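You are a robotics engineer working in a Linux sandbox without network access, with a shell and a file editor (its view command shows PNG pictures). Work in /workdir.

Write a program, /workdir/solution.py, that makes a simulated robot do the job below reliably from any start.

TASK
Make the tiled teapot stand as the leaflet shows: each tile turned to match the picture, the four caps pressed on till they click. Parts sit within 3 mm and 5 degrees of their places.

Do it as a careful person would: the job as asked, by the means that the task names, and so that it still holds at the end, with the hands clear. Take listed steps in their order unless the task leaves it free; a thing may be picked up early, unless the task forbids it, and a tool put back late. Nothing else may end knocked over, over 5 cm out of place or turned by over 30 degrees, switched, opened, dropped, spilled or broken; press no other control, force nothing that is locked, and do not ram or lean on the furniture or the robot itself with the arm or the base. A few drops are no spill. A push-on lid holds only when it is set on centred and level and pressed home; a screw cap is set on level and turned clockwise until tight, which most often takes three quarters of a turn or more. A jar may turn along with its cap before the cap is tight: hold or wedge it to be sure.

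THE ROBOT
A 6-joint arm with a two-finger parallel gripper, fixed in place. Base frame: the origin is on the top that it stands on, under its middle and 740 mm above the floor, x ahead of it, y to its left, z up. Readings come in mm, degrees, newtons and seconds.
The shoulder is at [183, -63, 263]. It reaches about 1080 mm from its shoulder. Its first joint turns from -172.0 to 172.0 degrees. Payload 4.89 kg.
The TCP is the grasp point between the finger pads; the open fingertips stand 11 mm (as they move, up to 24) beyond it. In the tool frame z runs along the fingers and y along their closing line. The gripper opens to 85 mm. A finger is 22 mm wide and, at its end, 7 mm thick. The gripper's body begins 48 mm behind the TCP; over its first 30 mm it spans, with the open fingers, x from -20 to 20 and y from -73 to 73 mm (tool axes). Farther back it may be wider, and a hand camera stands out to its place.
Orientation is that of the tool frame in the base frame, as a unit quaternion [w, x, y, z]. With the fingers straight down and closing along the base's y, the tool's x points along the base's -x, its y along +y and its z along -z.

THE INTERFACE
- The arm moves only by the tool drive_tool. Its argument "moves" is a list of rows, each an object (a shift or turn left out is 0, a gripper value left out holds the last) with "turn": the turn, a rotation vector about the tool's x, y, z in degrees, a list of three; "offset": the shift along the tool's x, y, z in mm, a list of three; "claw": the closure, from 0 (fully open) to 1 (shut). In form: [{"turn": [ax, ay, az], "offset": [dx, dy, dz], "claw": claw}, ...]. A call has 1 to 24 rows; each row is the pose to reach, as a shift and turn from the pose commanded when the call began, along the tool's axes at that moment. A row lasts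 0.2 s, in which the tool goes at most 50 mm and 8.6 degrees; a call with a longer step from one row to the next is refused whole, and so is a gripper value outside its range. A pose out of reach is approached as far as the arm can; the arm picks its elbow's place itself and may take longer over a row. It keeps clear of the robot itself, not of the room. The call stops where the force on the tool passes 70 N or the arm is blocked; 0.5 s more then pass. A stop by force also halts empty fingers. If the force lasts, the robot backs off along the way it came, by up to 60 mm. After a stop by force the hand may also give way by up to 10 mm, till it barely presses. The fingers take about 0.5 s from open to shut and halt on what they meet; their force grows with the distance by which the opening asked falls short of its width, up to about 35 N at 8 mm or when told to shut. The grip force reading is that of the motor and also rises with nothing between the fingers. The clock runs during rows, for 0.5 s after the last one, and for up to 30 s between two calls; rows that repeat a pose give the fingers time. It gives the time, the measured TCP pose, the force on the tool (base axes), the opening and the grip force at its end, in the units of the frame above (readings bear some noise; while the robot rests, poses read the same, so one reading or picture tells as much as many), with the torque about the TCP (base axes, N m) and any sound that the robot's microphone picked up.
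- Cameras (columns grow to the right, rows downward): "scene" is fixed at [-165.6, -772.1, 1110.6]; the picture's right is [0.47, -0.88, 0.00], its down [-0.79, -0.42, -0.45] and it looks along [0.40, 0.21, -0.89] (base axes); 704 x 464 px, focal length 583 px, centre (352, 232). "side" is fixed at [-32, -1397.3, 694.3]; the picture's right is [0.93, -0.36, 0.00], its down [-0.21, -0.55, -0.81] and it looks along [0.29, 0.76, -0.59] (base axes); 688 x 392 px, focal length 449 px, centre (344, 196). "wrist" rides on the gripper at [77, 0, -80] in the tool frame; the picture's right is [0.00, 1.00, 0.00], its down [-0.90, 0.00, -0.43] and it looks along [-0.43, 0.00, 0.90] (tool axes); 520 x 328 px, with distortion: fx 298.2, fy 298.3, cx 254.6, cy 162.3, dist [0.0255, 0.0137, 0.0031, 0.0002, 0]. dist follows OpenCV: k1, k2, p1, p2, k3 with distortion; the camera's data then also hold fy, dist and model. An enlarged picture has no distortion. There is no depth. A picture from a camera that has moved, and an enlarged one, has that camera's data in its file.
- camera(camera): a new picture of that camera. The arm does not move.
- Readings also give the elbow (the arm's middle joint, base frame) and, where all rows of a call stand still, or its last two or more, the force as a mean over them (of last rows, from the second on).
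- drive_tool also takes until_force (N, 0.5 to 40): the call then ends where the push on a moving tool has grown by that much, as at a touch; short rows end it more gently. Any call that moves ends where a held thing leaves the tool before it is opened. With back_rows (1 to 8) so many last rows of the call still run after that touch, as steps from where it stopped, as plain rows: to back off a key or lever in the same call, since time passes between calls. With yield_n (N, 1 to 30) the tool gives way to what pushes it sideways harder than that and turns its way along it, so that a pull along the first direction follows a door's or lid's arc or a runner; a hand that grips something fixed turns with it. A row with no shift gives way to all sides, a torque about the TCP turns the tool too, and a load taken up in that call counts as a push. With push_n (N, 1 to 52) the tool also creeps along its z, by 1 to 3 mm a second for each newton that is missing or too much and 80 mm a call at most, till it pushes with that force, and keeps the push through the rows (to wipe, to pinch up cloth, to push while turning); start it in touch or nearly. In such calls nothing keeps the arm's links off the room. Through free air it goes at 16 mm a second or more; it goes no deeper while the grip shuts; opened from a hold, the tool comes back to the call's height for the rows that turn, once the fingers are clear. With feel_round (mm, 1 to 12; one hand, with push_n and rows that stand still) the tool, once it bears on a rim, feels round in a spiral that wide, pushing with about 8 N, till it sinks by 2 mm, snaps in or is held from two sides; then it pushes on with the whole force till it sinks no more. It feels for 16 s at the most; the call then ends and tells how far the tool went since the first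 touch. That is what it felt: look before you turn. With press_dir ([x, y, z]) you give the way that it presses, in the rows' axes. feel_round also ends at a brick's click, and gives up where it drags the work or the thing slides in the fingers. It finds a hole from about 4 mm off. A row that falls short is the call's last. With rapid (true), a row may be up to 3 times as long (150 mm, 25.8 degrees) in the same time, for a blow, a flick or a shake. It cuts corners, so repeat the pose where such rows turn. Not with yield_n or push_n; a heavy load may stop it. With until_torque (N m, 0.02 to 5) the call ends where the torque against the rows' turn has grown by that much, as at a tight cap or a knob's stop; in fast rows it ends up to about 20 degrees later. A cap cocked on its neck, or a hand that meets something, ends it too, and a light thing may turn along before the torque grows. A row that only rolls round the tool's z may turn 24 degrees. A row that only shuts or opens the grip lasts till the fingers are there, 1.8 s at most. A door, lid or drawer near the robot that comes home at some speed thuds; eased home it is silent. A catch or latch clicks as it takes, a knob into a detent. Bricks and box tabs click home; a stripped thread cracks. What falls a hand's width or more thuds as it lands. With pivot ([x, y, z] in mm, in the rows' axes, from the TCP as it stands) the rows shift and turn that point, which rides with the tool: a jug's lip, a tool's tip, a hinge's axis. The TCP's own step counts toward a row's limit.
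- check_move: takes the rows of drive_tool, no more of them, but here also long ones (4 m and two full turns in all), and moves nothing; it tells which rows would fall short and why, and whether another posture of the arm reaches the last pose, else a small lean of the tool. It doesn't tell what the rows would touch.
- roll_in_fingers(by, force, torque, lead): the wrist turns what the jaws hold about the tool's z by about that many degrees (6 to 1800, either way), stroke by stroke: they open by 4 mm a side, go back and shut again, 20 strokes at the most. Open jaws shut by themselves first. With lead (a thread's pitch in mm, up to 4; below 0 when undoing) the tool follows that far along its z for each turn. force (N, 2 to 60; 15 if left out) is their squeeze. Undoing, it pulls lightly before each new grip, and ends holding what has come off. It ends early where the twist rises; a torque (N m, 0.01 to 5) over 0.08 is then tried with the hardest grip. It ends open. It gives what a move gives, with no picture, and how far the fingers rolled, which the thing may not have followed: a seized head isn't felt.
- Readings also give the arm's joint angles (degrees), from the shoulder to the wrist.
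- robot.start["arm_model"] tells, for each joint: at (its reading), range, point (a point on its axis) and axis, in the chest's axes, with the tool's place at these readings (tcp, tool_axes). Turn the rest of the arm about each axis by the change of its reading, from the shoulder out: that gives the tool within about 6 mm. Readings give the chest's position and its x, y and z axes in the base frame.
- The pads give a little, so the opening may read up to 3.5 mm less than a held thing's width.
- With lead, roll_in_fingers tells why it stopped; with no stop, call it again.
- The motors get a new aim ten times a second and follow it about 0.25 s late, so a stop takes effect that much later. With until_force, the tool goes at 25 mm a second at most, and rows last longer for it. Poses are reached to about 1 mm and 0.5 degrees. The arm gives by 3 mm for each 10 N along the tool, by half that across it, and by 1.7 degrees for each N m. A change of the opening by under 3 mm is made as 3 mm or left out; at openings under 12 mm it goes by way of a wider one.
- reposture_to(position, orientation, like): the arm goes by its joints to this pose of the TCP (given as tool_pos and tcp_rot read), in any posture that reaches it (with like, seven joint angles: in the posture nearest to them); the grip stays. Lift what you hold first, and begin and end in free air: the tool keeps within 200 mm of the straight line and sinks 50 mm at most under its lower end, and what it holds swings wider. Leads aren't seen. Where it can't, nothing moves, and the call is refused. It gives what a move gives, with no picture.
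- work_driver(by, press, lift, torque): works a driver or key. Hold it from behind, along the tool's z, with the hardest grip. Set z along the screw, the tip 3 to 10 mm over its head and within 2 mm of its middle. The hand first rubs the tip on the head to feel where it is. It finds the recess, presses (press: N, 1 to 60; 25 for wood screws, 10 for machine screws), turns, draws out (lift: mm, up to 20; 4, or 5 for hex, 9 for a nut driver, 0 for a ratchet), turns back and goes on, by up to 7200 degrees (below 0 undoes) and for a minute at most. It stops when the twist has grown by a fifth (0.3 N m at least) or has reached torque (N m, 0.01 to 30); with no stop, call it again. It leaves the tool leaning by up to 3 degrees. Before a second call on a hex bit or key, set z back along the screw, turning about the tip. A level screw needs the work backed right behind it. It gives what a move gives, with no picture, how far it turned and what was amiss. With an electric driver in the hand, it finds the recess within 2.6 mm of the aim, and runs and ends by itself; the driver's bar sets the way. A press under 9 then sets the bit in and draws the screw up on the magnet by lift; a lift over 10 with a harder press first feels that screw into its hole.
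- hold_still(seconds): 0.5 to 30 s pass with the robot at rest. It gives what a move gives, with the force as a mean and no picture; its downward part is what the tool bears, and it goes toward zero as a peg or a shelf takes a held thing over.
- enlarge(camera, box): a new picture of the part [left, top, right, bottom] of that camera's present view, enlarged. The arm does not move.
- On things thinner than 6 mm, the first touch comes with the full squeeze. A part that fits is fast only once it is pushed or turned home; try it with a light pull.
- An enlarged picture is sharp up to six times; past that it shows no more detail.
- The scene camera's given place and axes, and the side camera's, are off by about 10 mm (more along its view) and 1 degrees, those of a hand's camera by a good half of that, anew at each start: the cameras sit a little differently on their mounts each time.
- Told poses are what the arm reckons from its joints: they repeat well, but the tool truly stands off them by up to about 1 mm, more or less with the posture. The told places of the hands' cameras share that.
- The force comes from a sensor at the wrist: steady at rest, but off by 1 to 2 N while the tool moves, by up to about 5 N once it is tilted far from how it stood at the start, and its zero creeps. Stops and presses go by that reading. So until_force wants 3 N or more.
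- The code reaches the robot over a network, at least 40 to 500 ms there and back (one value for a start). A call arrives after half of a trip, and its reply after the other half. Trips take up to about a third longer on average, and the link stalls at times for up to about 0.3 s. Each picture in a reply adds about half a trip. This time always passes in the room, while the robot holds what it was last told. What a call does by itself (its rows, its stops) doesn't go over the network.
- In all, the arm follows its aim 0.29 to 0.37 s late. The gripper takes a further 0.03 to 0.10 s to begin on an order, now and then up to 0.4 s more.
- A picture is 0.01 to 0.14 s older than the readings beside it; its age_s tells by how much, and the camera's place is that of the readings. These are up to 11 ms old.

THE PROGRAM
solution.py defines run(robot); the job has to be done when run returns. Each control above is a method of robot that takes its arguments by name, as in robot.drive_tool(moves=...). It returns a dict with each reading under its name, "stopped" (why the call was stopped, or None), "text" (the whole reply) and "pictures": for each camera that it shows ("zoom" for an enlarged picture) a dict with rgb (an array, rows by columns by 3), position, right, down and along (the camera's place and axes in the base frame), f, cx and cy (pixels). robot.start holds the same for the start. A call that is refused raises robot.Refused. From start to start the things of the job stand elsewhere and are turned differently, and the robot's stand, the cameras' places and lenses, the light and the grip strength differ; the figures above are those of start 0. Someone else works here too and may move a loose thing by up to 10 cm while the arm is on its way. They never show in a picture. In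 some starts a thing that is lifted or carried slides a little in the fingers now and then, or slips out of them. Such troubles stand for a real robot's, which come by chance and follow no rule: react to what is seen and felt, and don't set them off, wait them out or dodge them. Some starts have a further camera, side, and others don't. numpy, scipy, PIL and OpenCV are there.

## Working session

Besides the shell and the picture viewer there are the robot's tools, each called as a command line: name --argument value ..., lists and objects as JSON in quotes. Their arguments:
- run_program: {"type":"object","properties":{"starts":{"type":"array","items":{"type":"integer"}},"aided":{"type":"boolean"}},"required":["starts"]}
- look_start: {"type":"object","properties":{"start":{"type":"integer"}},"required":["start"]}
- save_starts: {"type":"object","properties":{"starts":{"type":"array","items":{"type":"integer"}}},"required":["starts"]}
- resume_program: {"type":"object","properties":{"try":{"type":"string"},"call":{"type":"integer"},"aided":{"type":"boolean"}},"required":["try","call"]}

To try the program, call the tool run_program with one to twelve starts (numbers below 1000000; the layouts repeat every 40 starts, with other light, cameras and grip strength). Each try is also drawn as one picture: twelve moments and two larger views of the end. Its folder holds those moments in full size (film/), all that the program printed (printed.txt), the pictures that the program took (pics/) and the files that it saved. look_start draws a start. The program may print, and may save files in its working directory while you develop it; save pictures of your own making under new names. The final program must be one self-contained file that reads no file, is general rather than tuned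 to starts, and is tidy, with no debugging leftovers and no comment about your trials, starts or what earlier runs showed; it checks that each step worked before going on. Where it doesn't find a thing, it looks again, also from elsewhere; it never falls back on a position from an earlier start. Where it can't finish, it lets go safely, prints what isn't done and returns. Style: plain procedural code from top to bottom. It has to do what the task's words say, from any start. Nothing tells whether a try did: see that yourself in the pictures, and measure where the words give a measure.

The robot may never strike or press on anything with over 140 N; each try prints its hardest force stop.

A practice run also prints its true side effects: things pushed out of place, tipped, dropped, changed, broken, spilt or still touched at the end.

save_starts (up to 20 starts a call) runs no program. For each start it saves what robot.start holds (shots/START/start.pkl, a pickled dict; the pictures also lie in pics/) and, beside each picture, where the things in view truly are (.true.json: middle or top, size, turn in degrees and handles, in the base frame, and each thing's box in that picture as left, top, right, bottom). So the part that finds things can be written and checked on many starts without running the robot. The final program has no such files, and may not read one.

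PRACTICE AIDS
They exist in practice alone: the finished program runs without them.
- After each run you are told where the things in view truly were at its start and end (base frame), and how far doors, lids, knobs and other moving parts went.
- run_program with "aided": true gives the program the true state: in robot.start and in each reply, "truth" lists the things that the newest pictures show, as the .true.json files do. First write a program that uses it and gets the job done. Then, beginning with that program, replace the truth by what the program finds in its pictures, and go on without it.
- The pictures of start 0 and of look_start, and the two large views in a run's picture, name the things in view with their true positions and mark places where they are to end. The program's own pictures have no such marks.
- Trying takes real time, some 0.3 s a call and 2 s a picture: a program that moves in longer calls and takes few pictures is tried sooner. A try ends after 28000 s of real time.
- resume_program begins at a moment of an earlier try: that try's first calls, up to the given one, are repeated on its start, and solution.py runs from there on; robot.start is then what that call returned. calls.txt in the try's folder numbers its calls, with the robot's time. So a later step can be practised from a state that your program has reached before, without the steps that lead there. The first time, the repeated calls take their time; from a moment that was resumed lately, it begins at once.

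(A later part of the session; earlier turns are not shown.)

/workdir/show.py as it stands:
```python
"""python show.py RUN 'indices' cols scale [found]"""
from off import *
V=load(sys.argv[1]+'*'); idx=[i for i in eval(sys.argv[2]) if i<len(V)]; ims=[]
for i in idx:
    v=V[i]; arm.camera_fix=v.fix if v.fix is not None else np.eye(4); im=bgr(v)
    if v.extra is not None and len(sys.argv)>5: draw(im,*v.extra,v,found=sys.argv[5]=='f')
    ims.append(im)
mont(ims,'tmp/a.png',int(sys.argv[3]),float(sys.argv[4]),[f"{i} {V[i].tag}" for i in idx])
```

```bash
cd /workdir && grep -e ===== -e TROUBLE -e 'set down' -e 'free spot' runs/027_start12/log.txt | tr -s ' ' | sed 's/force.*//; s/the commanded.*//; s/the arm //' | cut -c1-80 | head -34 | tr '\n' ';'; echo; grep TROUBLE runs/027_start6/log.txt | cut -c1-100; ./lg 027_start7 640 700 170 | sed 's/| truth.*//' | grep -e placed -e SWUNG;  ./lg 027_start7 720 840 170 | sed 's/| truth.*//' | grep -e placed -e SWUNG -e held -e 'lowered' -e 'base ch'| tail -8; python show.py 027_start7 '[122,139,140]' 3 1
```

```text
[ 79| 23] ===== rail [ 0. -82.] call 69;[ 135| 32] TROUBLE stopped on its way: stopped in row 7: the held thing left the;[ 137| 32] ===== rail [ 0. -82.] call 98;[ 223| 45] ===== rail [ 0. 82.] call 155;[ 246| 50] TROUBLE stopped on its way: stopped in row 9: the held thing left the;[ 248| 50] ===== rail [ 0. 82.] call 174;[ 305| 64] set down 0.51 [ 355.85 -601.79 35.35] 90.8;[ 357| 75] set down -0.53 [ 355.92 -602.01 34.82] 90.5;[ 404| 83] set down -0.07 [ 355.78 -603.05 34.88] 90.54;[ 456| 94] set down 0.29 [ 355.74 -603.7 34.86] 90.1;[ 508|105] set down -0.38 [ 356.01 -603.18 35.09] 90.51;[ 555|113] set down -0.16 [ 355.63 -603.63 35. ] 90.53;[ 558|113] TROUBLE no rail could be turned the right way up;[ 558|113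] ===== rail [ 0. 82.] call 390;[ 608|124] set down -0.34 [ 355.6 -602.75 35.21] 90.37;[ 651|134] free spot [ 24.67 -815.24 0. ] 0.14 0.12 0.14;[ 657|134] set down 0.61 [ 24.33 -815.13 11.71] 40.13;[ 736|147] ===== flower tile [0. 0.] call 517;[ 786|158] ===== border tile [ 0. 48.] call 559;[ 816|162] TROUBLE stopped on its way: stopped in row 7: the held thing left the;[ 818|162] ===== border tile [ 0. 48.] call 578;[ 857|169] ===== border tile [ -0. -48.] call 608;[ 873|173] TROUBLE did not get there: stopped in row 11: the held thing left the;[ 875|173] ===== border tile [ -0. -48.] call 624;[ 906|179] free spot [ 144.67 -519.24 0. ] 0.14 0.13 0.13;[ 912|179] set down 0.12 [ 144.73 -519.61 6.75] 0.25;[ 952|186] ===== border tile [48. 0.] call 681;[ 990|193] ===== border tile [-48. 0.] call 711;[1016|199] free spot [ 144.67 -519.24 0. ] 0.14 0.12 0.14;[1021|199] set down 4.36 [ 145.04 -519.5 11.06] 0.45;[1059|206] ===== corner tile [48. 48.] call 769;[1113|214] ===== corner tile [-48. 48.] call 807;[1162|222] ===== corner tile [-48. -48.] call 843;[1188|228] free spot [ 144.67 -519.24 0. ] 0.14 0.13 0.14;
[ 167| 31] TROUBLE the rail is no longer where it was seen
[ 414| 70] TROUBLE the arm cannot bring the border tile to its place like this
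[1024|170] TROUBLE the cap is not felt on its pin
[ 645|109] placed border tile [-0.17 1.07 0.03] [ 0.13 -0.06 -0.19] q 1.0
[ 654|109] SWUNG 1 [ 435.88 -136.81 150. ] [-39.4 2.6 0. 136.3 139. 90.2 -89.7]
[ 773|131] held [0.01 0.03 0. ] [ 0.01 -0. -0.01] at [ 0.07 -0.23 22.19] q 1.0 w 48.0 
[ 776|131] lowered [ 0.24 0.45 13.62 -0.24 0.13 -0.16] F [-0.5 0.2 1.7] [0.06, -0.05, -0.01]
[ 779|132] held [-0. 0. 0.] [-0. -0. 0.] at [ 0.07 -0.23 22.19] q 1.0 w 48.0 
[ 785|132] lowered [-0.03 0.31 13.22 0.1 -0.1 0.06] F [-0.5 0.6 0.4] [0.0, -0.06, 0.01]
[ 822|139] base check [-0.26 0.29 0.04] 0.72
[ 824|140] held [ 0.04 -0.32 -0.02] [-0.03 -0.25 0.07] at [ 0.46 -0.25 17.25] q 1.0 w 48.0 
[ 831|140] lowered [ 0.52 0.53 0.25 0.08 -0.32 -0.17] F [-0.2 0. 0.7] [-0.03, -0.07, -0.03]
[ 836|141] placed border tile [ 0.45 -0.62 0. ] [ 0.05 0.14 -0.22] q 1.0
```

View /workdir/tmp/a.png

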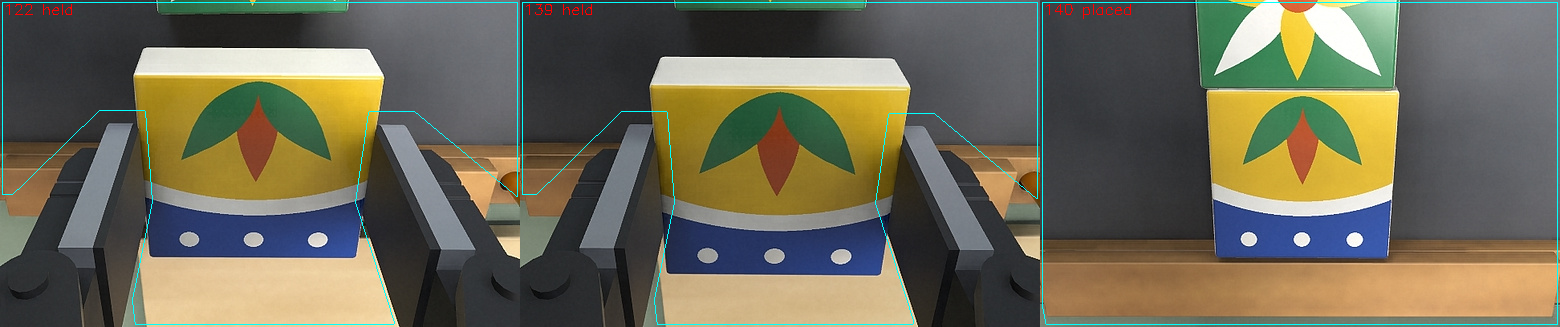

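```bash
cd /workdir && wc -l src/*.py && cat src/6_handle.py
```

```text
  443 src/1_motion.py
  133 src/2_shapes.py
  158 src/3_vision.py
   91 src/4_spot.py
  293 src/5_look.py
  451 src/6_handle.py
  107 src/7_main.py
   33 src/collect.py
   51 src/dev.py
   19 src/x_exp.py
 1779 total


# ---------------------------------------------------------------- picking up and setting down

def lying_frame(kind, T):
    """The frame of a loose part that has the most upright of its axes for z."""
    if kind == "cap":
        T = pose(*T[:3, 3], rz=bearing(T[:2, 2])) @ pose(ry=tilt(T))
        turns = [pose(ry=angle) for angle in (0, -90, 180)]
    else:
        turns = [pose(rx=angle) for angle in (0, 90, 180, 270)]
    frame = min((T @ turn for turn in turns), key=tilt)
    return pose(*T[:3, 3], rz=heading(frame)) if tilt(frame) < (8 if kind == "cap" else 2) else frame


def grasp_pose(kind, T, frame, pitch):
    """The tool pose that grips a part at T across the y axis of a frame on it, and the width."""
    half = np.abs((inv(frame) @ T)[:3, :3]).round() @ half_size(kind)
    if kind == "cap":
        half = np.where(np.abs((inv(frame) @ T)[:3, 2]) > 0.7, CAP_HALF, half_size(kind)[0])
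    # A rail that is not a lower one is held by its top alone.
    below = 6 - half[2] if kind == "rail" and tilt(T) > 45 else half[2] - 2
    slope = np.radians(abs(pitch))
    aside = 11 * np.cos(slope)
    if kind == "cap" and pitch:
        aside = min(aside, (below * np.cos(slope) - 1) / np.sin(slope))
    low_corner = np.array([-11 * np.sign(pitch), 0, tip_reach(2 * half[1])])
    # A rail is held so far off its middle that the camera sees one of its ends.
    along = 93 - (arm.camera_mount @ arm.camera_fix)[0, 3] if kind == "rail" else 0
    grasp = frame @ pose(along - aside * np.sign(pitch), 0, -below, rx=180) @ pose(ry=pitch) @ pose(*-low_corner)
    too_low = max(0, 1.5 - fingertips(grasp, 2 * half[1])[:, 2].min())
    return pose(*frame[:3, 2] * too_low / frame[2, 2]) @ grasp, 2 * half[1]


def fingertips(T, width):
    """The outer corners of the fingertips, opened a little from this width."""
    return apply(T, box_corners((-11, -width / 2 - 10, tip_reach(width)), (11, width / 2 + 10, tip_reach(width))))


def edge_map(kind, T, view):
    """Where a view shows edges of things other than the part at T."""
    scale = project(view, T[:3, 3])[1]
    shades = cv2.GaussianBlur(np.log(view.rgb + 15), (0, 0), 0.6 * scale)
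    steepness = length(np.dstack(np.gradient(shades, axis=(0, 1)))) * scale
    bare = SimpleNamespace(**{**vars(view), "clear": view.clear.copy()})
    for corner in box_corners((-1.5, -1.5, 0), (1.5, 1.5, 0)):
        hide(bare, shell(kind, T) + corner)
    return np.float32(steepness > 0.13) * bare.clear


def under_fingers(frame, width):
    """Points in the plane of a frame on which the fingers come down to grip something this wide."""
    across = width / 2 + np.arange(1, 14)
    return apply(frame, np.dstack(np.meshgrid(np.arange(-13, 14), np.r_[across, -across], 0)))


def clutter(frame, width, views, edge_maps):
    """The share of the ground under the open fingers that is crossed by edges of other things."""
    ground = under_fingers(frame, width)
    return np.mean([sample(edges, project(view, ground)[0]) for view, edges in zip(views, edge_maps)])


def seats(place, grip, width):
    """The poses in the base's frame in which a part that is held like this can be put in."""
    # With the camera over the stand, a cap is seen against the table, not against the wood.
    yaw = bearing((room.base - room.base @ place.pose)[:2, 3]) if place.kind == "cap" else present_yaw()
    found = []
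    for turn in range(0, 360, place.symmetry):
        seat = place.pose @ pose(rz=turn)
        T = pose(*place.entry) @ seat @ inv(grip)
        if tilt(T) > 155 and (place.closing is None or abs(T[place.closing, 1]) > 0.9):
            found.append((abs(wrap(yaw_and_lean(room.base @ T)[0] - yaw)), turn, seat, room.base @ T))
    for _, _, seat, T in sorted(found):
        if all(can_be_at(T @ pose(rz=turn), width + 10) for turn in (-3, 3)):
            yield seat


def on_the_stand(points):
    """Whether any of the points lies in a pin or in a part that is fitted."""
    points = apply(inv(room.base), points)
    return bool(((length(np.abs(points[..., :2]) - PIN_AT) < 5) & (points[..., 2] < 37)).any()) or any(
        box_distance(apply(inv(place.seen), points), -half_size(place.kind), half_size(place.kind)).min() < 0.5
        for place in room.places if place.seen is not None)


def grasp_plans(place, T, views):
    """Ways to grip a part, the best first: the tool pose, the width, how the tool has to stand
    to set the part down, and whether the grip lets it go straight to its place."""
    kind, frame = place.kind, lying_frame(place.kind, T)
    edge_maps = [edge_map(kind, T, view) for view in views]
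    turn_over = upset(T, place) > 50
    on_side = abs(tilt(T) - 90) < 45
    # Close to the robot's shoulder, a part can be put in only with the tool leaning away from it.
    lean = 10 * np.ceil(max(0, 197 - reach_of(apply(room.base, place.pose[:3, 3] + place.entry))) / 38)
    plans = []
    for turn, shift in product(range(0, 360, 180 if kind == "rail" or on_side else 15 if kind == "cap" else 90),
                               {"rail": (0, 25, -25), "cap": (0, 6, -6)}.get(kind, (0, 12, -12, 24, -24))):
        turned = frame @ pose(rz=turn) @ pose(shift)
        grasp, width = grasp_pose(kind, T, turned, 0)
        cost = 200 * clutter(turned, width, views, edge_maps) + 10 * (inv(turned) @ grasp)[2, 3]
        tips = grasp @ pose(z=tip_reach(width))
        cost += 300 * on_the_stand(under_fingers(tips, width))
        cost += 200 * sum(apart(tips, bad) < 6 and abs(tips[:3, 1] @ bad[:3, 1]) > 0.9 for bad in room.bad_grips)
        cost += abs(wrap(heading(turned) - present_yaw())) / 40 + (30 + abs(shift) if shift else 0)
        for pitch in (0,) if shift else (0, 10, -10, 20, -20, 30, -30, 40, 50):
            grasp, width = grasp_pose(kind, T, turned, pitch)
            tight = max(0, 15 - hand_room(grasp, width + 9))
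            plans.append((cost + tight + abs(pitch) + 100, grasp, width, pose(ry=pitch), False))
            if not turn_over and abs(pitch) == lean and not shift:
                plans.append((cost + tight, grasp, width, pose(ry=pitch), True))
            elif turn_over and pitch == (50 if kind == "cap" else 0):
                for stance in [pose(ry=-33)] if kind == "cap" else [pose(rx=50), pose(rx=-50)]:
                    if upset(pose(rx=180) @ stance @ inv(grasp) @ T, place) < upset(T, place) - 30:
                        plans.append((cost + tight, grasp, width, stance, False))
    for cost, grasp, width, stance, direct in sorted(plans, key=lambda plan: plan[0]):
        if hand_height(grasp) > 2 and can_be_at(grasp, width + 9):
            if not direct or next(seats(place, inv(grasp) @ T, width), None) is not None:
                log("plan cost", cost, "yaw", yaw_and_lean(grasp)[0], "lean", 180 - tilt(grasp), "stance", numbers(stance)[3:], direct, "room", hand_room(grasp, width + 9))  # DEV
                yield grasp, width, stance, direct


def hold(width):
    """Drives the fingers to this opening and waits for them."""
    move(arm.aim, width=width)


def sits_in_fingers():
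    """Measures how the part sits in the fingers. False if it is gone, or has slid beyond telling.

    One picture gives a tile's whole pose, but that of a plain part only while it stays as it was gripped.
    """
    DEV.tag = "held"  # DEV
    held = arm.held
    slack = {"rail": (4, 0.1, 0.1, 0.1, 0.6, 0.1), "cap": (2, 2, 0.1, 0.5, 0.5, 0)}.get(held.kind, (6, 6, 6, 9, 9, 9))
    view = take_view(shell(held.kind, arm.tool @ held.grip), 10, of_held=True)
    expected = arm.tool @ held.grip
    for reach in (2.5, 6, 12) if held.kind in TILES else (2.5,):
        T, quality = measure(held.kind, expected, [view], reach, slack)
        log("held", numbers(inv(arm.tool) @ T @ inv(expected) @ arm.tool)[3:], (inv(arm.tool) @ T)[:3, 3] - held.grip[:3, 3], "at", (inv(arm.tool) @ T)[:3, 3], "q", quality, "w", arm.width, dev_truth(held.kind, T)); dev_mark(held.kind, T)  # DEV
        stayed = shifted(held.kind, T, expected) < (1.6 if held.kind == "cap" else 2.6)
        if (stayed and quality > 0.5) or (held.kind in TILES and quality > 0.7):
            held.grip = inv(arm.tool) @ T
            return True
    return False


def check_grip():
    """Makes sure how the part sits in the fingers. A tile may mirror a lamp, so the hand is then turned for it."""
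    if sits_in_fingers():
        return
    here, turns = arm.aim, (60, -60) if arm.held.kind in TILES else ()
    if not (any(travel(here @ pose(rz=turn)) and sits_in_fingers() for turn in turns) and travel(here)):
        raise Trouble(f"the {arm.held.kind} has slid in the fingers")


def pick_up(place, T, views):
    """Picks up the part at T. Returns whether it is held so that it can go to its place."""
    kind, up = place.kind, lying_frame(place.kind, T)[:3, 2]
    for grasp, width, stance, direct in grasp_plans(place, T, views):
        if abs(arm.width - width - 9) > 1:
            hold(width + 9)
        if travel(above(grasp, 45, up), None, [grasp]):
            break
    else:
        raise Trouble(f"the {kind} is out of the hand's reach")
    room.bad_grips.append(grasp @ pose(z=tip_reach(width)))     # till it has proved good

    DEV.tag = "pregrasp"  # DEV
    now, quality = measure(kind, T, [take_view(shell(kind, T), 10)], 3, (2, 2, 0.5, 0.3, 0.3, 1))
    log("pregrasp", numbers(inv(T) @ now), quality); dev_mark(kind, now)  # DEV
    if quality < (0.35 if kind in TILES else 0.5) or apart(now, T) > 2.5:
        raise Trouble(f"the {kind} is no longer where it was seen")
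    grasp = pose(*(now - T)[:2, 3]) @ grasp
    move(above(grasp, 18, up), step=15)
    if feel_towards(grasp, step=3) > 1:
        move(above(grasp, 30, up), step=15)
        raise Trouble(f"the fingers met something on their way round the {kind}")

    hold(max(0, width - 14))
    log("gripped", arm.width, "of", width, "force", arm.force, numbers(inv(grasp) @ arm.tool))  # DEV
    if not -4.5 < arm.width - width < 2:
        hold(width + 9)
        raise Trouble(f"the fingers missed the {kind}")
    grip = inv(arm.tool) @ now
    arm.held = SimpleNamespace(kind=kind, width=width, grasp=grasp, stance=stance, grip=pose(y=-grip[1, 3]) @ grip)
    if feel_towards(above(grasp, 40), 10, 4) or not (kind in TILES or sits_in_fingers()):
        feel_towards(grasp, 4, 4)
        release()
        raise Trouble(f"the {kind} did not come up cleanly")
    room.bad_grips.pop()
    room.hints = [hint for hint in room.hints if not covers(kind, T, hint.pose[:3, 3], 8)]
    return direct and wrist_side() == arm.side


def release():
    """Opens the fingers just enough and draws them away."""
    held, arm.held = arm.held, None
    hold(held.width + 6)
    move(arm.aim @ pose(z=-30), step=10)


def resting_poses(held):
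    """Tool poses that set a held part down on the bare table; the last one puts it back where it lay."""
    for middle in free_spots(125 if held.kind == "rail" else 60):
        for yaw in yaws_near(present_yaw()):
            T = downward(middle, yaw) @ held.stance
            T = pose(*middle - (T @ held.grip)[:3, 3]) @ T
            T = pose(z=-np.r_[shell(held.kind, T @ held.grip), fingertips(T, held.width)][:, 2].min()) @ T
            if hand_height(T) > -20 and hand_room(T, held.width) > 20:
                yield T
    yield held.grasp


def set_down():
    """Sets the held part down, to be picked up anew."""
    held = arm.held
    T = next((T for T in resting_poses(held) if travel(pose(z=30) @ T, None, [T])), None)
    if T is None:
        raise Trouble(f"there is nowhere to set the {held.kind} down")
    feel_towards(pose(z=-6) @ T, 4, 3)
    log("set down", arm.tool[2, 3] - T[2, 3], numbers(arm.tool @ held.grip)[:3], tilt(arm.tool @ held.grip))  # DEV
    add_hint(held.kind, at_height(arm.tool @ held.grip, 8), 1.5)
    room.used_spots.append((T @ held.grip)[:3, 3])
    release()


def fetch(place):
    """Gets a part for a place into the hand, by way of the bare table if it lies badly."""
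    for _ in range(6):
        if pick_up(place, *find_part(place)):
            return
        set_down()
    raise Trouble(f"no {place.kind} could be turned the right way up")


# ---------------------------------------------------------------- putting parts in

def check_base():
    """Looks whether the base still stands where it did, and measures it anew if not."""
    T, quality = measure("base", room.base, corner_views(square_yaw()), 3, (2, 2, 0, 0, 0, 1))
    log("base check", numbers(inv(room.base) @ T)[[0, 1, 5]], quality); dev_mark("base", T)  # DEV
    if quality < 0.5 or shifted("base", T, room.base) > 1.2:
        measure_base(12 if quality < 0.5 else 4)


def take_side(place):
    """Puts the wrist beyond the tool for a place too near the robot for the elbow to fold up for it.

    The arm's small errors change with the side, so the base is then measured anew.
    """
    side = 1 if reach_of(apply(room.base, place.pose[:3, 3])) - half_size(place.kind)[0] > 295 else -1
    if side != arm.side:
        arm.side = side
        measure_base(4)


def line_up(goal, lift):
    """Holds the part this high over its goal, approaching anew if the arm lands badly."""
    grip = arm.held.grip
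    T = pose(z=lift) @ goal @ inv(grip)
    ends = np.outer((-1, 1), half_size(arm.held.kind) * (1, 1, 0))
    for attempt in range(3):
        move(pose(2, 2, 3) @ T @ pose(rz=1.2 + 0.1 * attempt), T, T)
        off = (apply(arm.tool @ grip, ends) - apply(goal, ends))[:, :2]
        if length(off).max() < 0.65:
            break
    log("lined up", attempt, off.ravel())  # DEV


def lower(place, goal):
    """Lowers the held part towards its goal, feeling round for the pins if it bears on them.

    Returns whether it has gone in. One that has slid onto a pin is not pulled off again.
    """
    def height():
        return (arm.tool @ arm.held.grip - goal)[2, 3]

    line_up(goal, place.lift)
    feel_towards(pose(z=-place.lift - (0 if place.entry[2] else 2.5)) @ arm.aim)
    log("lowered", numbers(inv(goal) @ arm.tool @ arm.held.grip), "F", arm.force, arm.reply["wrist_torque"])  # DEV
    gone_in = 4.5 if place.kind in TILES else place.lift - 8.5
    for width in () if place.kind in TILES else (1.5, 3):
        if height() > gone_in:
            push_down(8, feel_round=width)
            log("felt round", numbers(inv(goal) @ arm.tool @ arm.held.grip), "F", arm.force, arm.reply["wrist_torque"])  # DEV
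    if height() < -1:
        move(pose(z=-height()) @ arm.aim)
    return height() < gone_in and apart(arm.tool @ arm.held.grip, goal) < 6


def slot_middle(place):
    """How far the middle of the gap that a tile goes into lies off its place, along y."""
    sides = [other.seen[1, 3] + np.sign(place.pose[1, 3] - other.pose[1, 3]) * half_size(other.kind)[1]
             for other in room.places if other.seen is not None
             and 1 < abs(other.pose[1, 3] - place.pose[1, 3]) < 50
             and abs(other.pose[0, 3] - place.pose[0, 3]) < half_size(other.kind)[0]]
    return np.mean(sides) - place.pose[1, 3] if place.kind in TILES and len(sides) == 2 else 0.0


def put_in(place):
    """Lowers the held part into its place and lets go of it there."""
    check_base()
    for attempt, dy in enumerate((0, 0.6, -0.6, 0, 1.1, -1.1) if place.kind in TILES else (0, 0, 0, 0)):
        if attempt == 3:
            measure_base(3)
        for seat in seats(place, arm.held.grip, arm.held.width):
            home = room.base @ pose(y=dy + slot_middle(place)) @ seat
            goal = pose(*room.base[:3, :3] @ place.entry) @ home
            T = goal @ inv(arm.held.grip)
            if travel(pose(z=40) @ T, None, [T]):
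                break
        else:
            raise Trouble(f"the arm cannot bring the {place.kind} to its place like this")
        check_grip()
        if lower(place, goal):
            if place.kind == "border tile" and place.entry[0]:
                move(pose(z=1) @ arm.aim)
                feel_towards(pose(*(home - goal)[:2, 3]) @ arm.aim)
            release()
            return
        move(pose(z=12) @ arm.aim, step=6)
    raise Trouble(f"the {place.kind} does not go into its place")


def fingertips_to(point, yaws):
    """Brings the shut fingertips to a point in the base's frame, as upright as the arm can."""
    point = apply(room.base, point)
    axes = np.cross(UP, [unit(to_easy_reach(point)), -room.leaflet[:3, 0]])
    yaws = sorted(heading(room.base) + np.array(yaws), key=lambda yaw: abs(wrap(yaw - present_yaw())))
    for lean, axis, skew, yaw in product((0, 4, 8, 13, 19), axes, (0, 10, -10), yaws):
        T = downward(point + 0.14 * lean * UP, yaw + skew, lean * axis) @ pose(z=-tip_reach(0))
        if travel(T, 0, [pose(z=-20) @ T]):
            return
    raise Trouble("the fingertips cannot get to the stand")


def measure_placed(place, views):
    """The pose in the base's frame at which the views show the part in a place, or None."""
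    slack = (5, 5, 0.2, 1, 1, 4) if place.kind in TILES else (0.3, 0.1, 0.1, 0, 0, 0.05)
    guesses = [room.base @ pose(x) @ place.pose for x in np.unique(np.linspace(0, place.entry[0], 3))]
    T, quality = max((measure(place.kind, T, views, 4, slack) for T in guesses), key=lambda fit: fit[1])
    log("placed", place.kind, (inv(room.base) @ T - place.pose)[:3, 3], numbers(inv(room.base @ place.pose) @ T)[3:], "q", quality); dev_mark(place.kind, T)  # DEV
    return inv(room.base) @ T if quality > (0.6 if place.kind in TILES else 0.45) else None


def look_at_placed(place):
    """Looks closely at the tile or rail in a place. Returns its pose in the base's frame, or None."""
    DEV.tag = "placed"  # DEV
    home = room.base @ place.pose
    yaw = present_yaw() if place.kind in TILES else bearing((home - room.base)[:2, 3])
    for turn in (0, 50, -50):
        if look_at(home[:3, 3], 190, yaws_near(yaw + turn)):
            view = take_view(shell(place.kind, home), 18)
            seen = measure_placed(place, [view if place.kind in TILES else without_fitted(view)])
            if seen is not None:
                return seen
    return None


def sticks_out(place, seen):
    """Whether a part is a tile that is in the way of an upper rail that is still to come."""
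    sides = [np.sign(other.pose[0, 3]) for other in room.places if other.kind == "rail" and other.seen is None]
    return place.kind in TILES and any((shell(place.kind, seen)[:, 0] * side).max() > 72.7 for side in sides)


def sits_well(place, seen):
    if seen is None or sticks_out(place, seen):
        return False
    off = numbers(inv(place.pose) @ seen)
    return length(off[:3]) < 2.4 and length(off[3:]) < 4


def push_tile_in(place, seen):
    """Pushes a tile along the lower rails, from its outer side, up to its place."""
    out = np.sign(place.pose[0, 3])
    start = seen[0, 3] + out * (TILE_HALF + FINGER_HALF + 3)
    fingertips_to((start, seen[1, 3], 38), (0, 180))
    if feel_towards(pose(z=-19) @ arm.aim, step=4) > 2:
        raise Trouble("the fingertips met something beside the tile")
    way = (out * (71.9 + FINGER_HALF) - start) * room.base[:3, 0]
    short = feel_towards(pose(*way) @ arm.aim, 8, 3)
    log("pushed, short", short, arm.force, (inv(room.base) @ arm.tool)[:3, 3])  # DEV
    move(pose(*-4 * unit(way)) @ arm.aim, pose(*-4 * unit(way) + 25 * UP) @ arm.aim)


def press_rail(place):
    """Presses a rail down, end by end, till both ends are felt to be at their height."""
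    heights = [np.inf]
    for vigour, end in product((1, 1.6, 2.2, 2.2), (-1, 1)):
        fingertips_to(apply(place.pose, (55 * end, 0, 0)) + 36 * UP, heading(place.pose) + np.array([0, 180]))
        heights.append(feel_towards(pose(z=-36) @ arm.aim, 10, 3) - half_size("rail")[2])
        log("rail top", tip_height(), heights[-1], arm.force)  # DEV
        if heights[-1] > 3:     # its shoulder bears on the rail below, and has to be rubbed off it
            way = -2.75 * end * (room.base @ place.pose)[:3, 0] - 4 * UP
            move(pose(z=-3 * vigour) @ arm.aim, pose(*vigour * way) @ arm.aim, step=1)
            log("rubbed", tip_height(), arm.force)  # DEV
        move(pose(z=25) @ arm.aim)
        if np.abs(heights[-2:]).max() < 1.6:
            return
    raise Trouble("the rail does not lie flat in its place")


def press_cap(place):
    """Presses a cap down on its pin, harder and harder, till it clicks."""
    for _ in range(2):
        if arm.clicks:
            return
        fingertips_to(place.pose[:3, 3] + 22 * UP, range(0, 360, 45))
        if not 5 < feel_towards(pose(z=-22) @ arm.aim, 4) < 12:
            raise Trouble("the cap is not felt on its pin")
        log("cap top", tip_height(), arm.force)  # DEV
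        for force in (30, 42, 52):
            push_down(force)
            log("pressed", force, tip_height(), arm.force)  # DEV
            if arm.clicks:
                break
        move(pose(z=45) @ arm.aim, step=10)
    if not arm.clicks:
        raise Trouble("the cap does not click")


def settle(place):
    """Brings the part that is in a place fully home, and makes sure that it is."""
    place.seen = None
    add_hint(place.kind, room.base @ place.pose, 3)
    if place.kind == "cap":
        press_cap(place)
    if place.kind == "rail":
        press_rail(place)
        check_base()
    for _ in range(4):
        seen = place.pose if place.kind == "cap" else look_at_placed(place)
        if sits_well(place, seen):
            place.seen = seen
            room.hints = [hint for hint in room.hints if apart(hint.pose, room.base @ seen) > 10]
            return
        if seen is None or not sticks_out(place, seen):
            break
        push_tile_in(place, seen)
    raise Trouble(f"the {place.kind} does not sit in its place")


def review():
    """Looks over the tiles that are in, and settles any that has shifted."""
    DEV.tag = "review"  # DEV
    check_base()
    views = [take_view(shell("base", room.base)) for yaw in square_yaw() + np.array([0, 180])
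             if look_at(apply(room.base, 27 * UP), 250, yaws_near(yaw))]
    for place in room.places:
        if place.kind in TILES and place.seen is not None and not sits_well(place, measure_placed(place, views)):
            settle(place)
```

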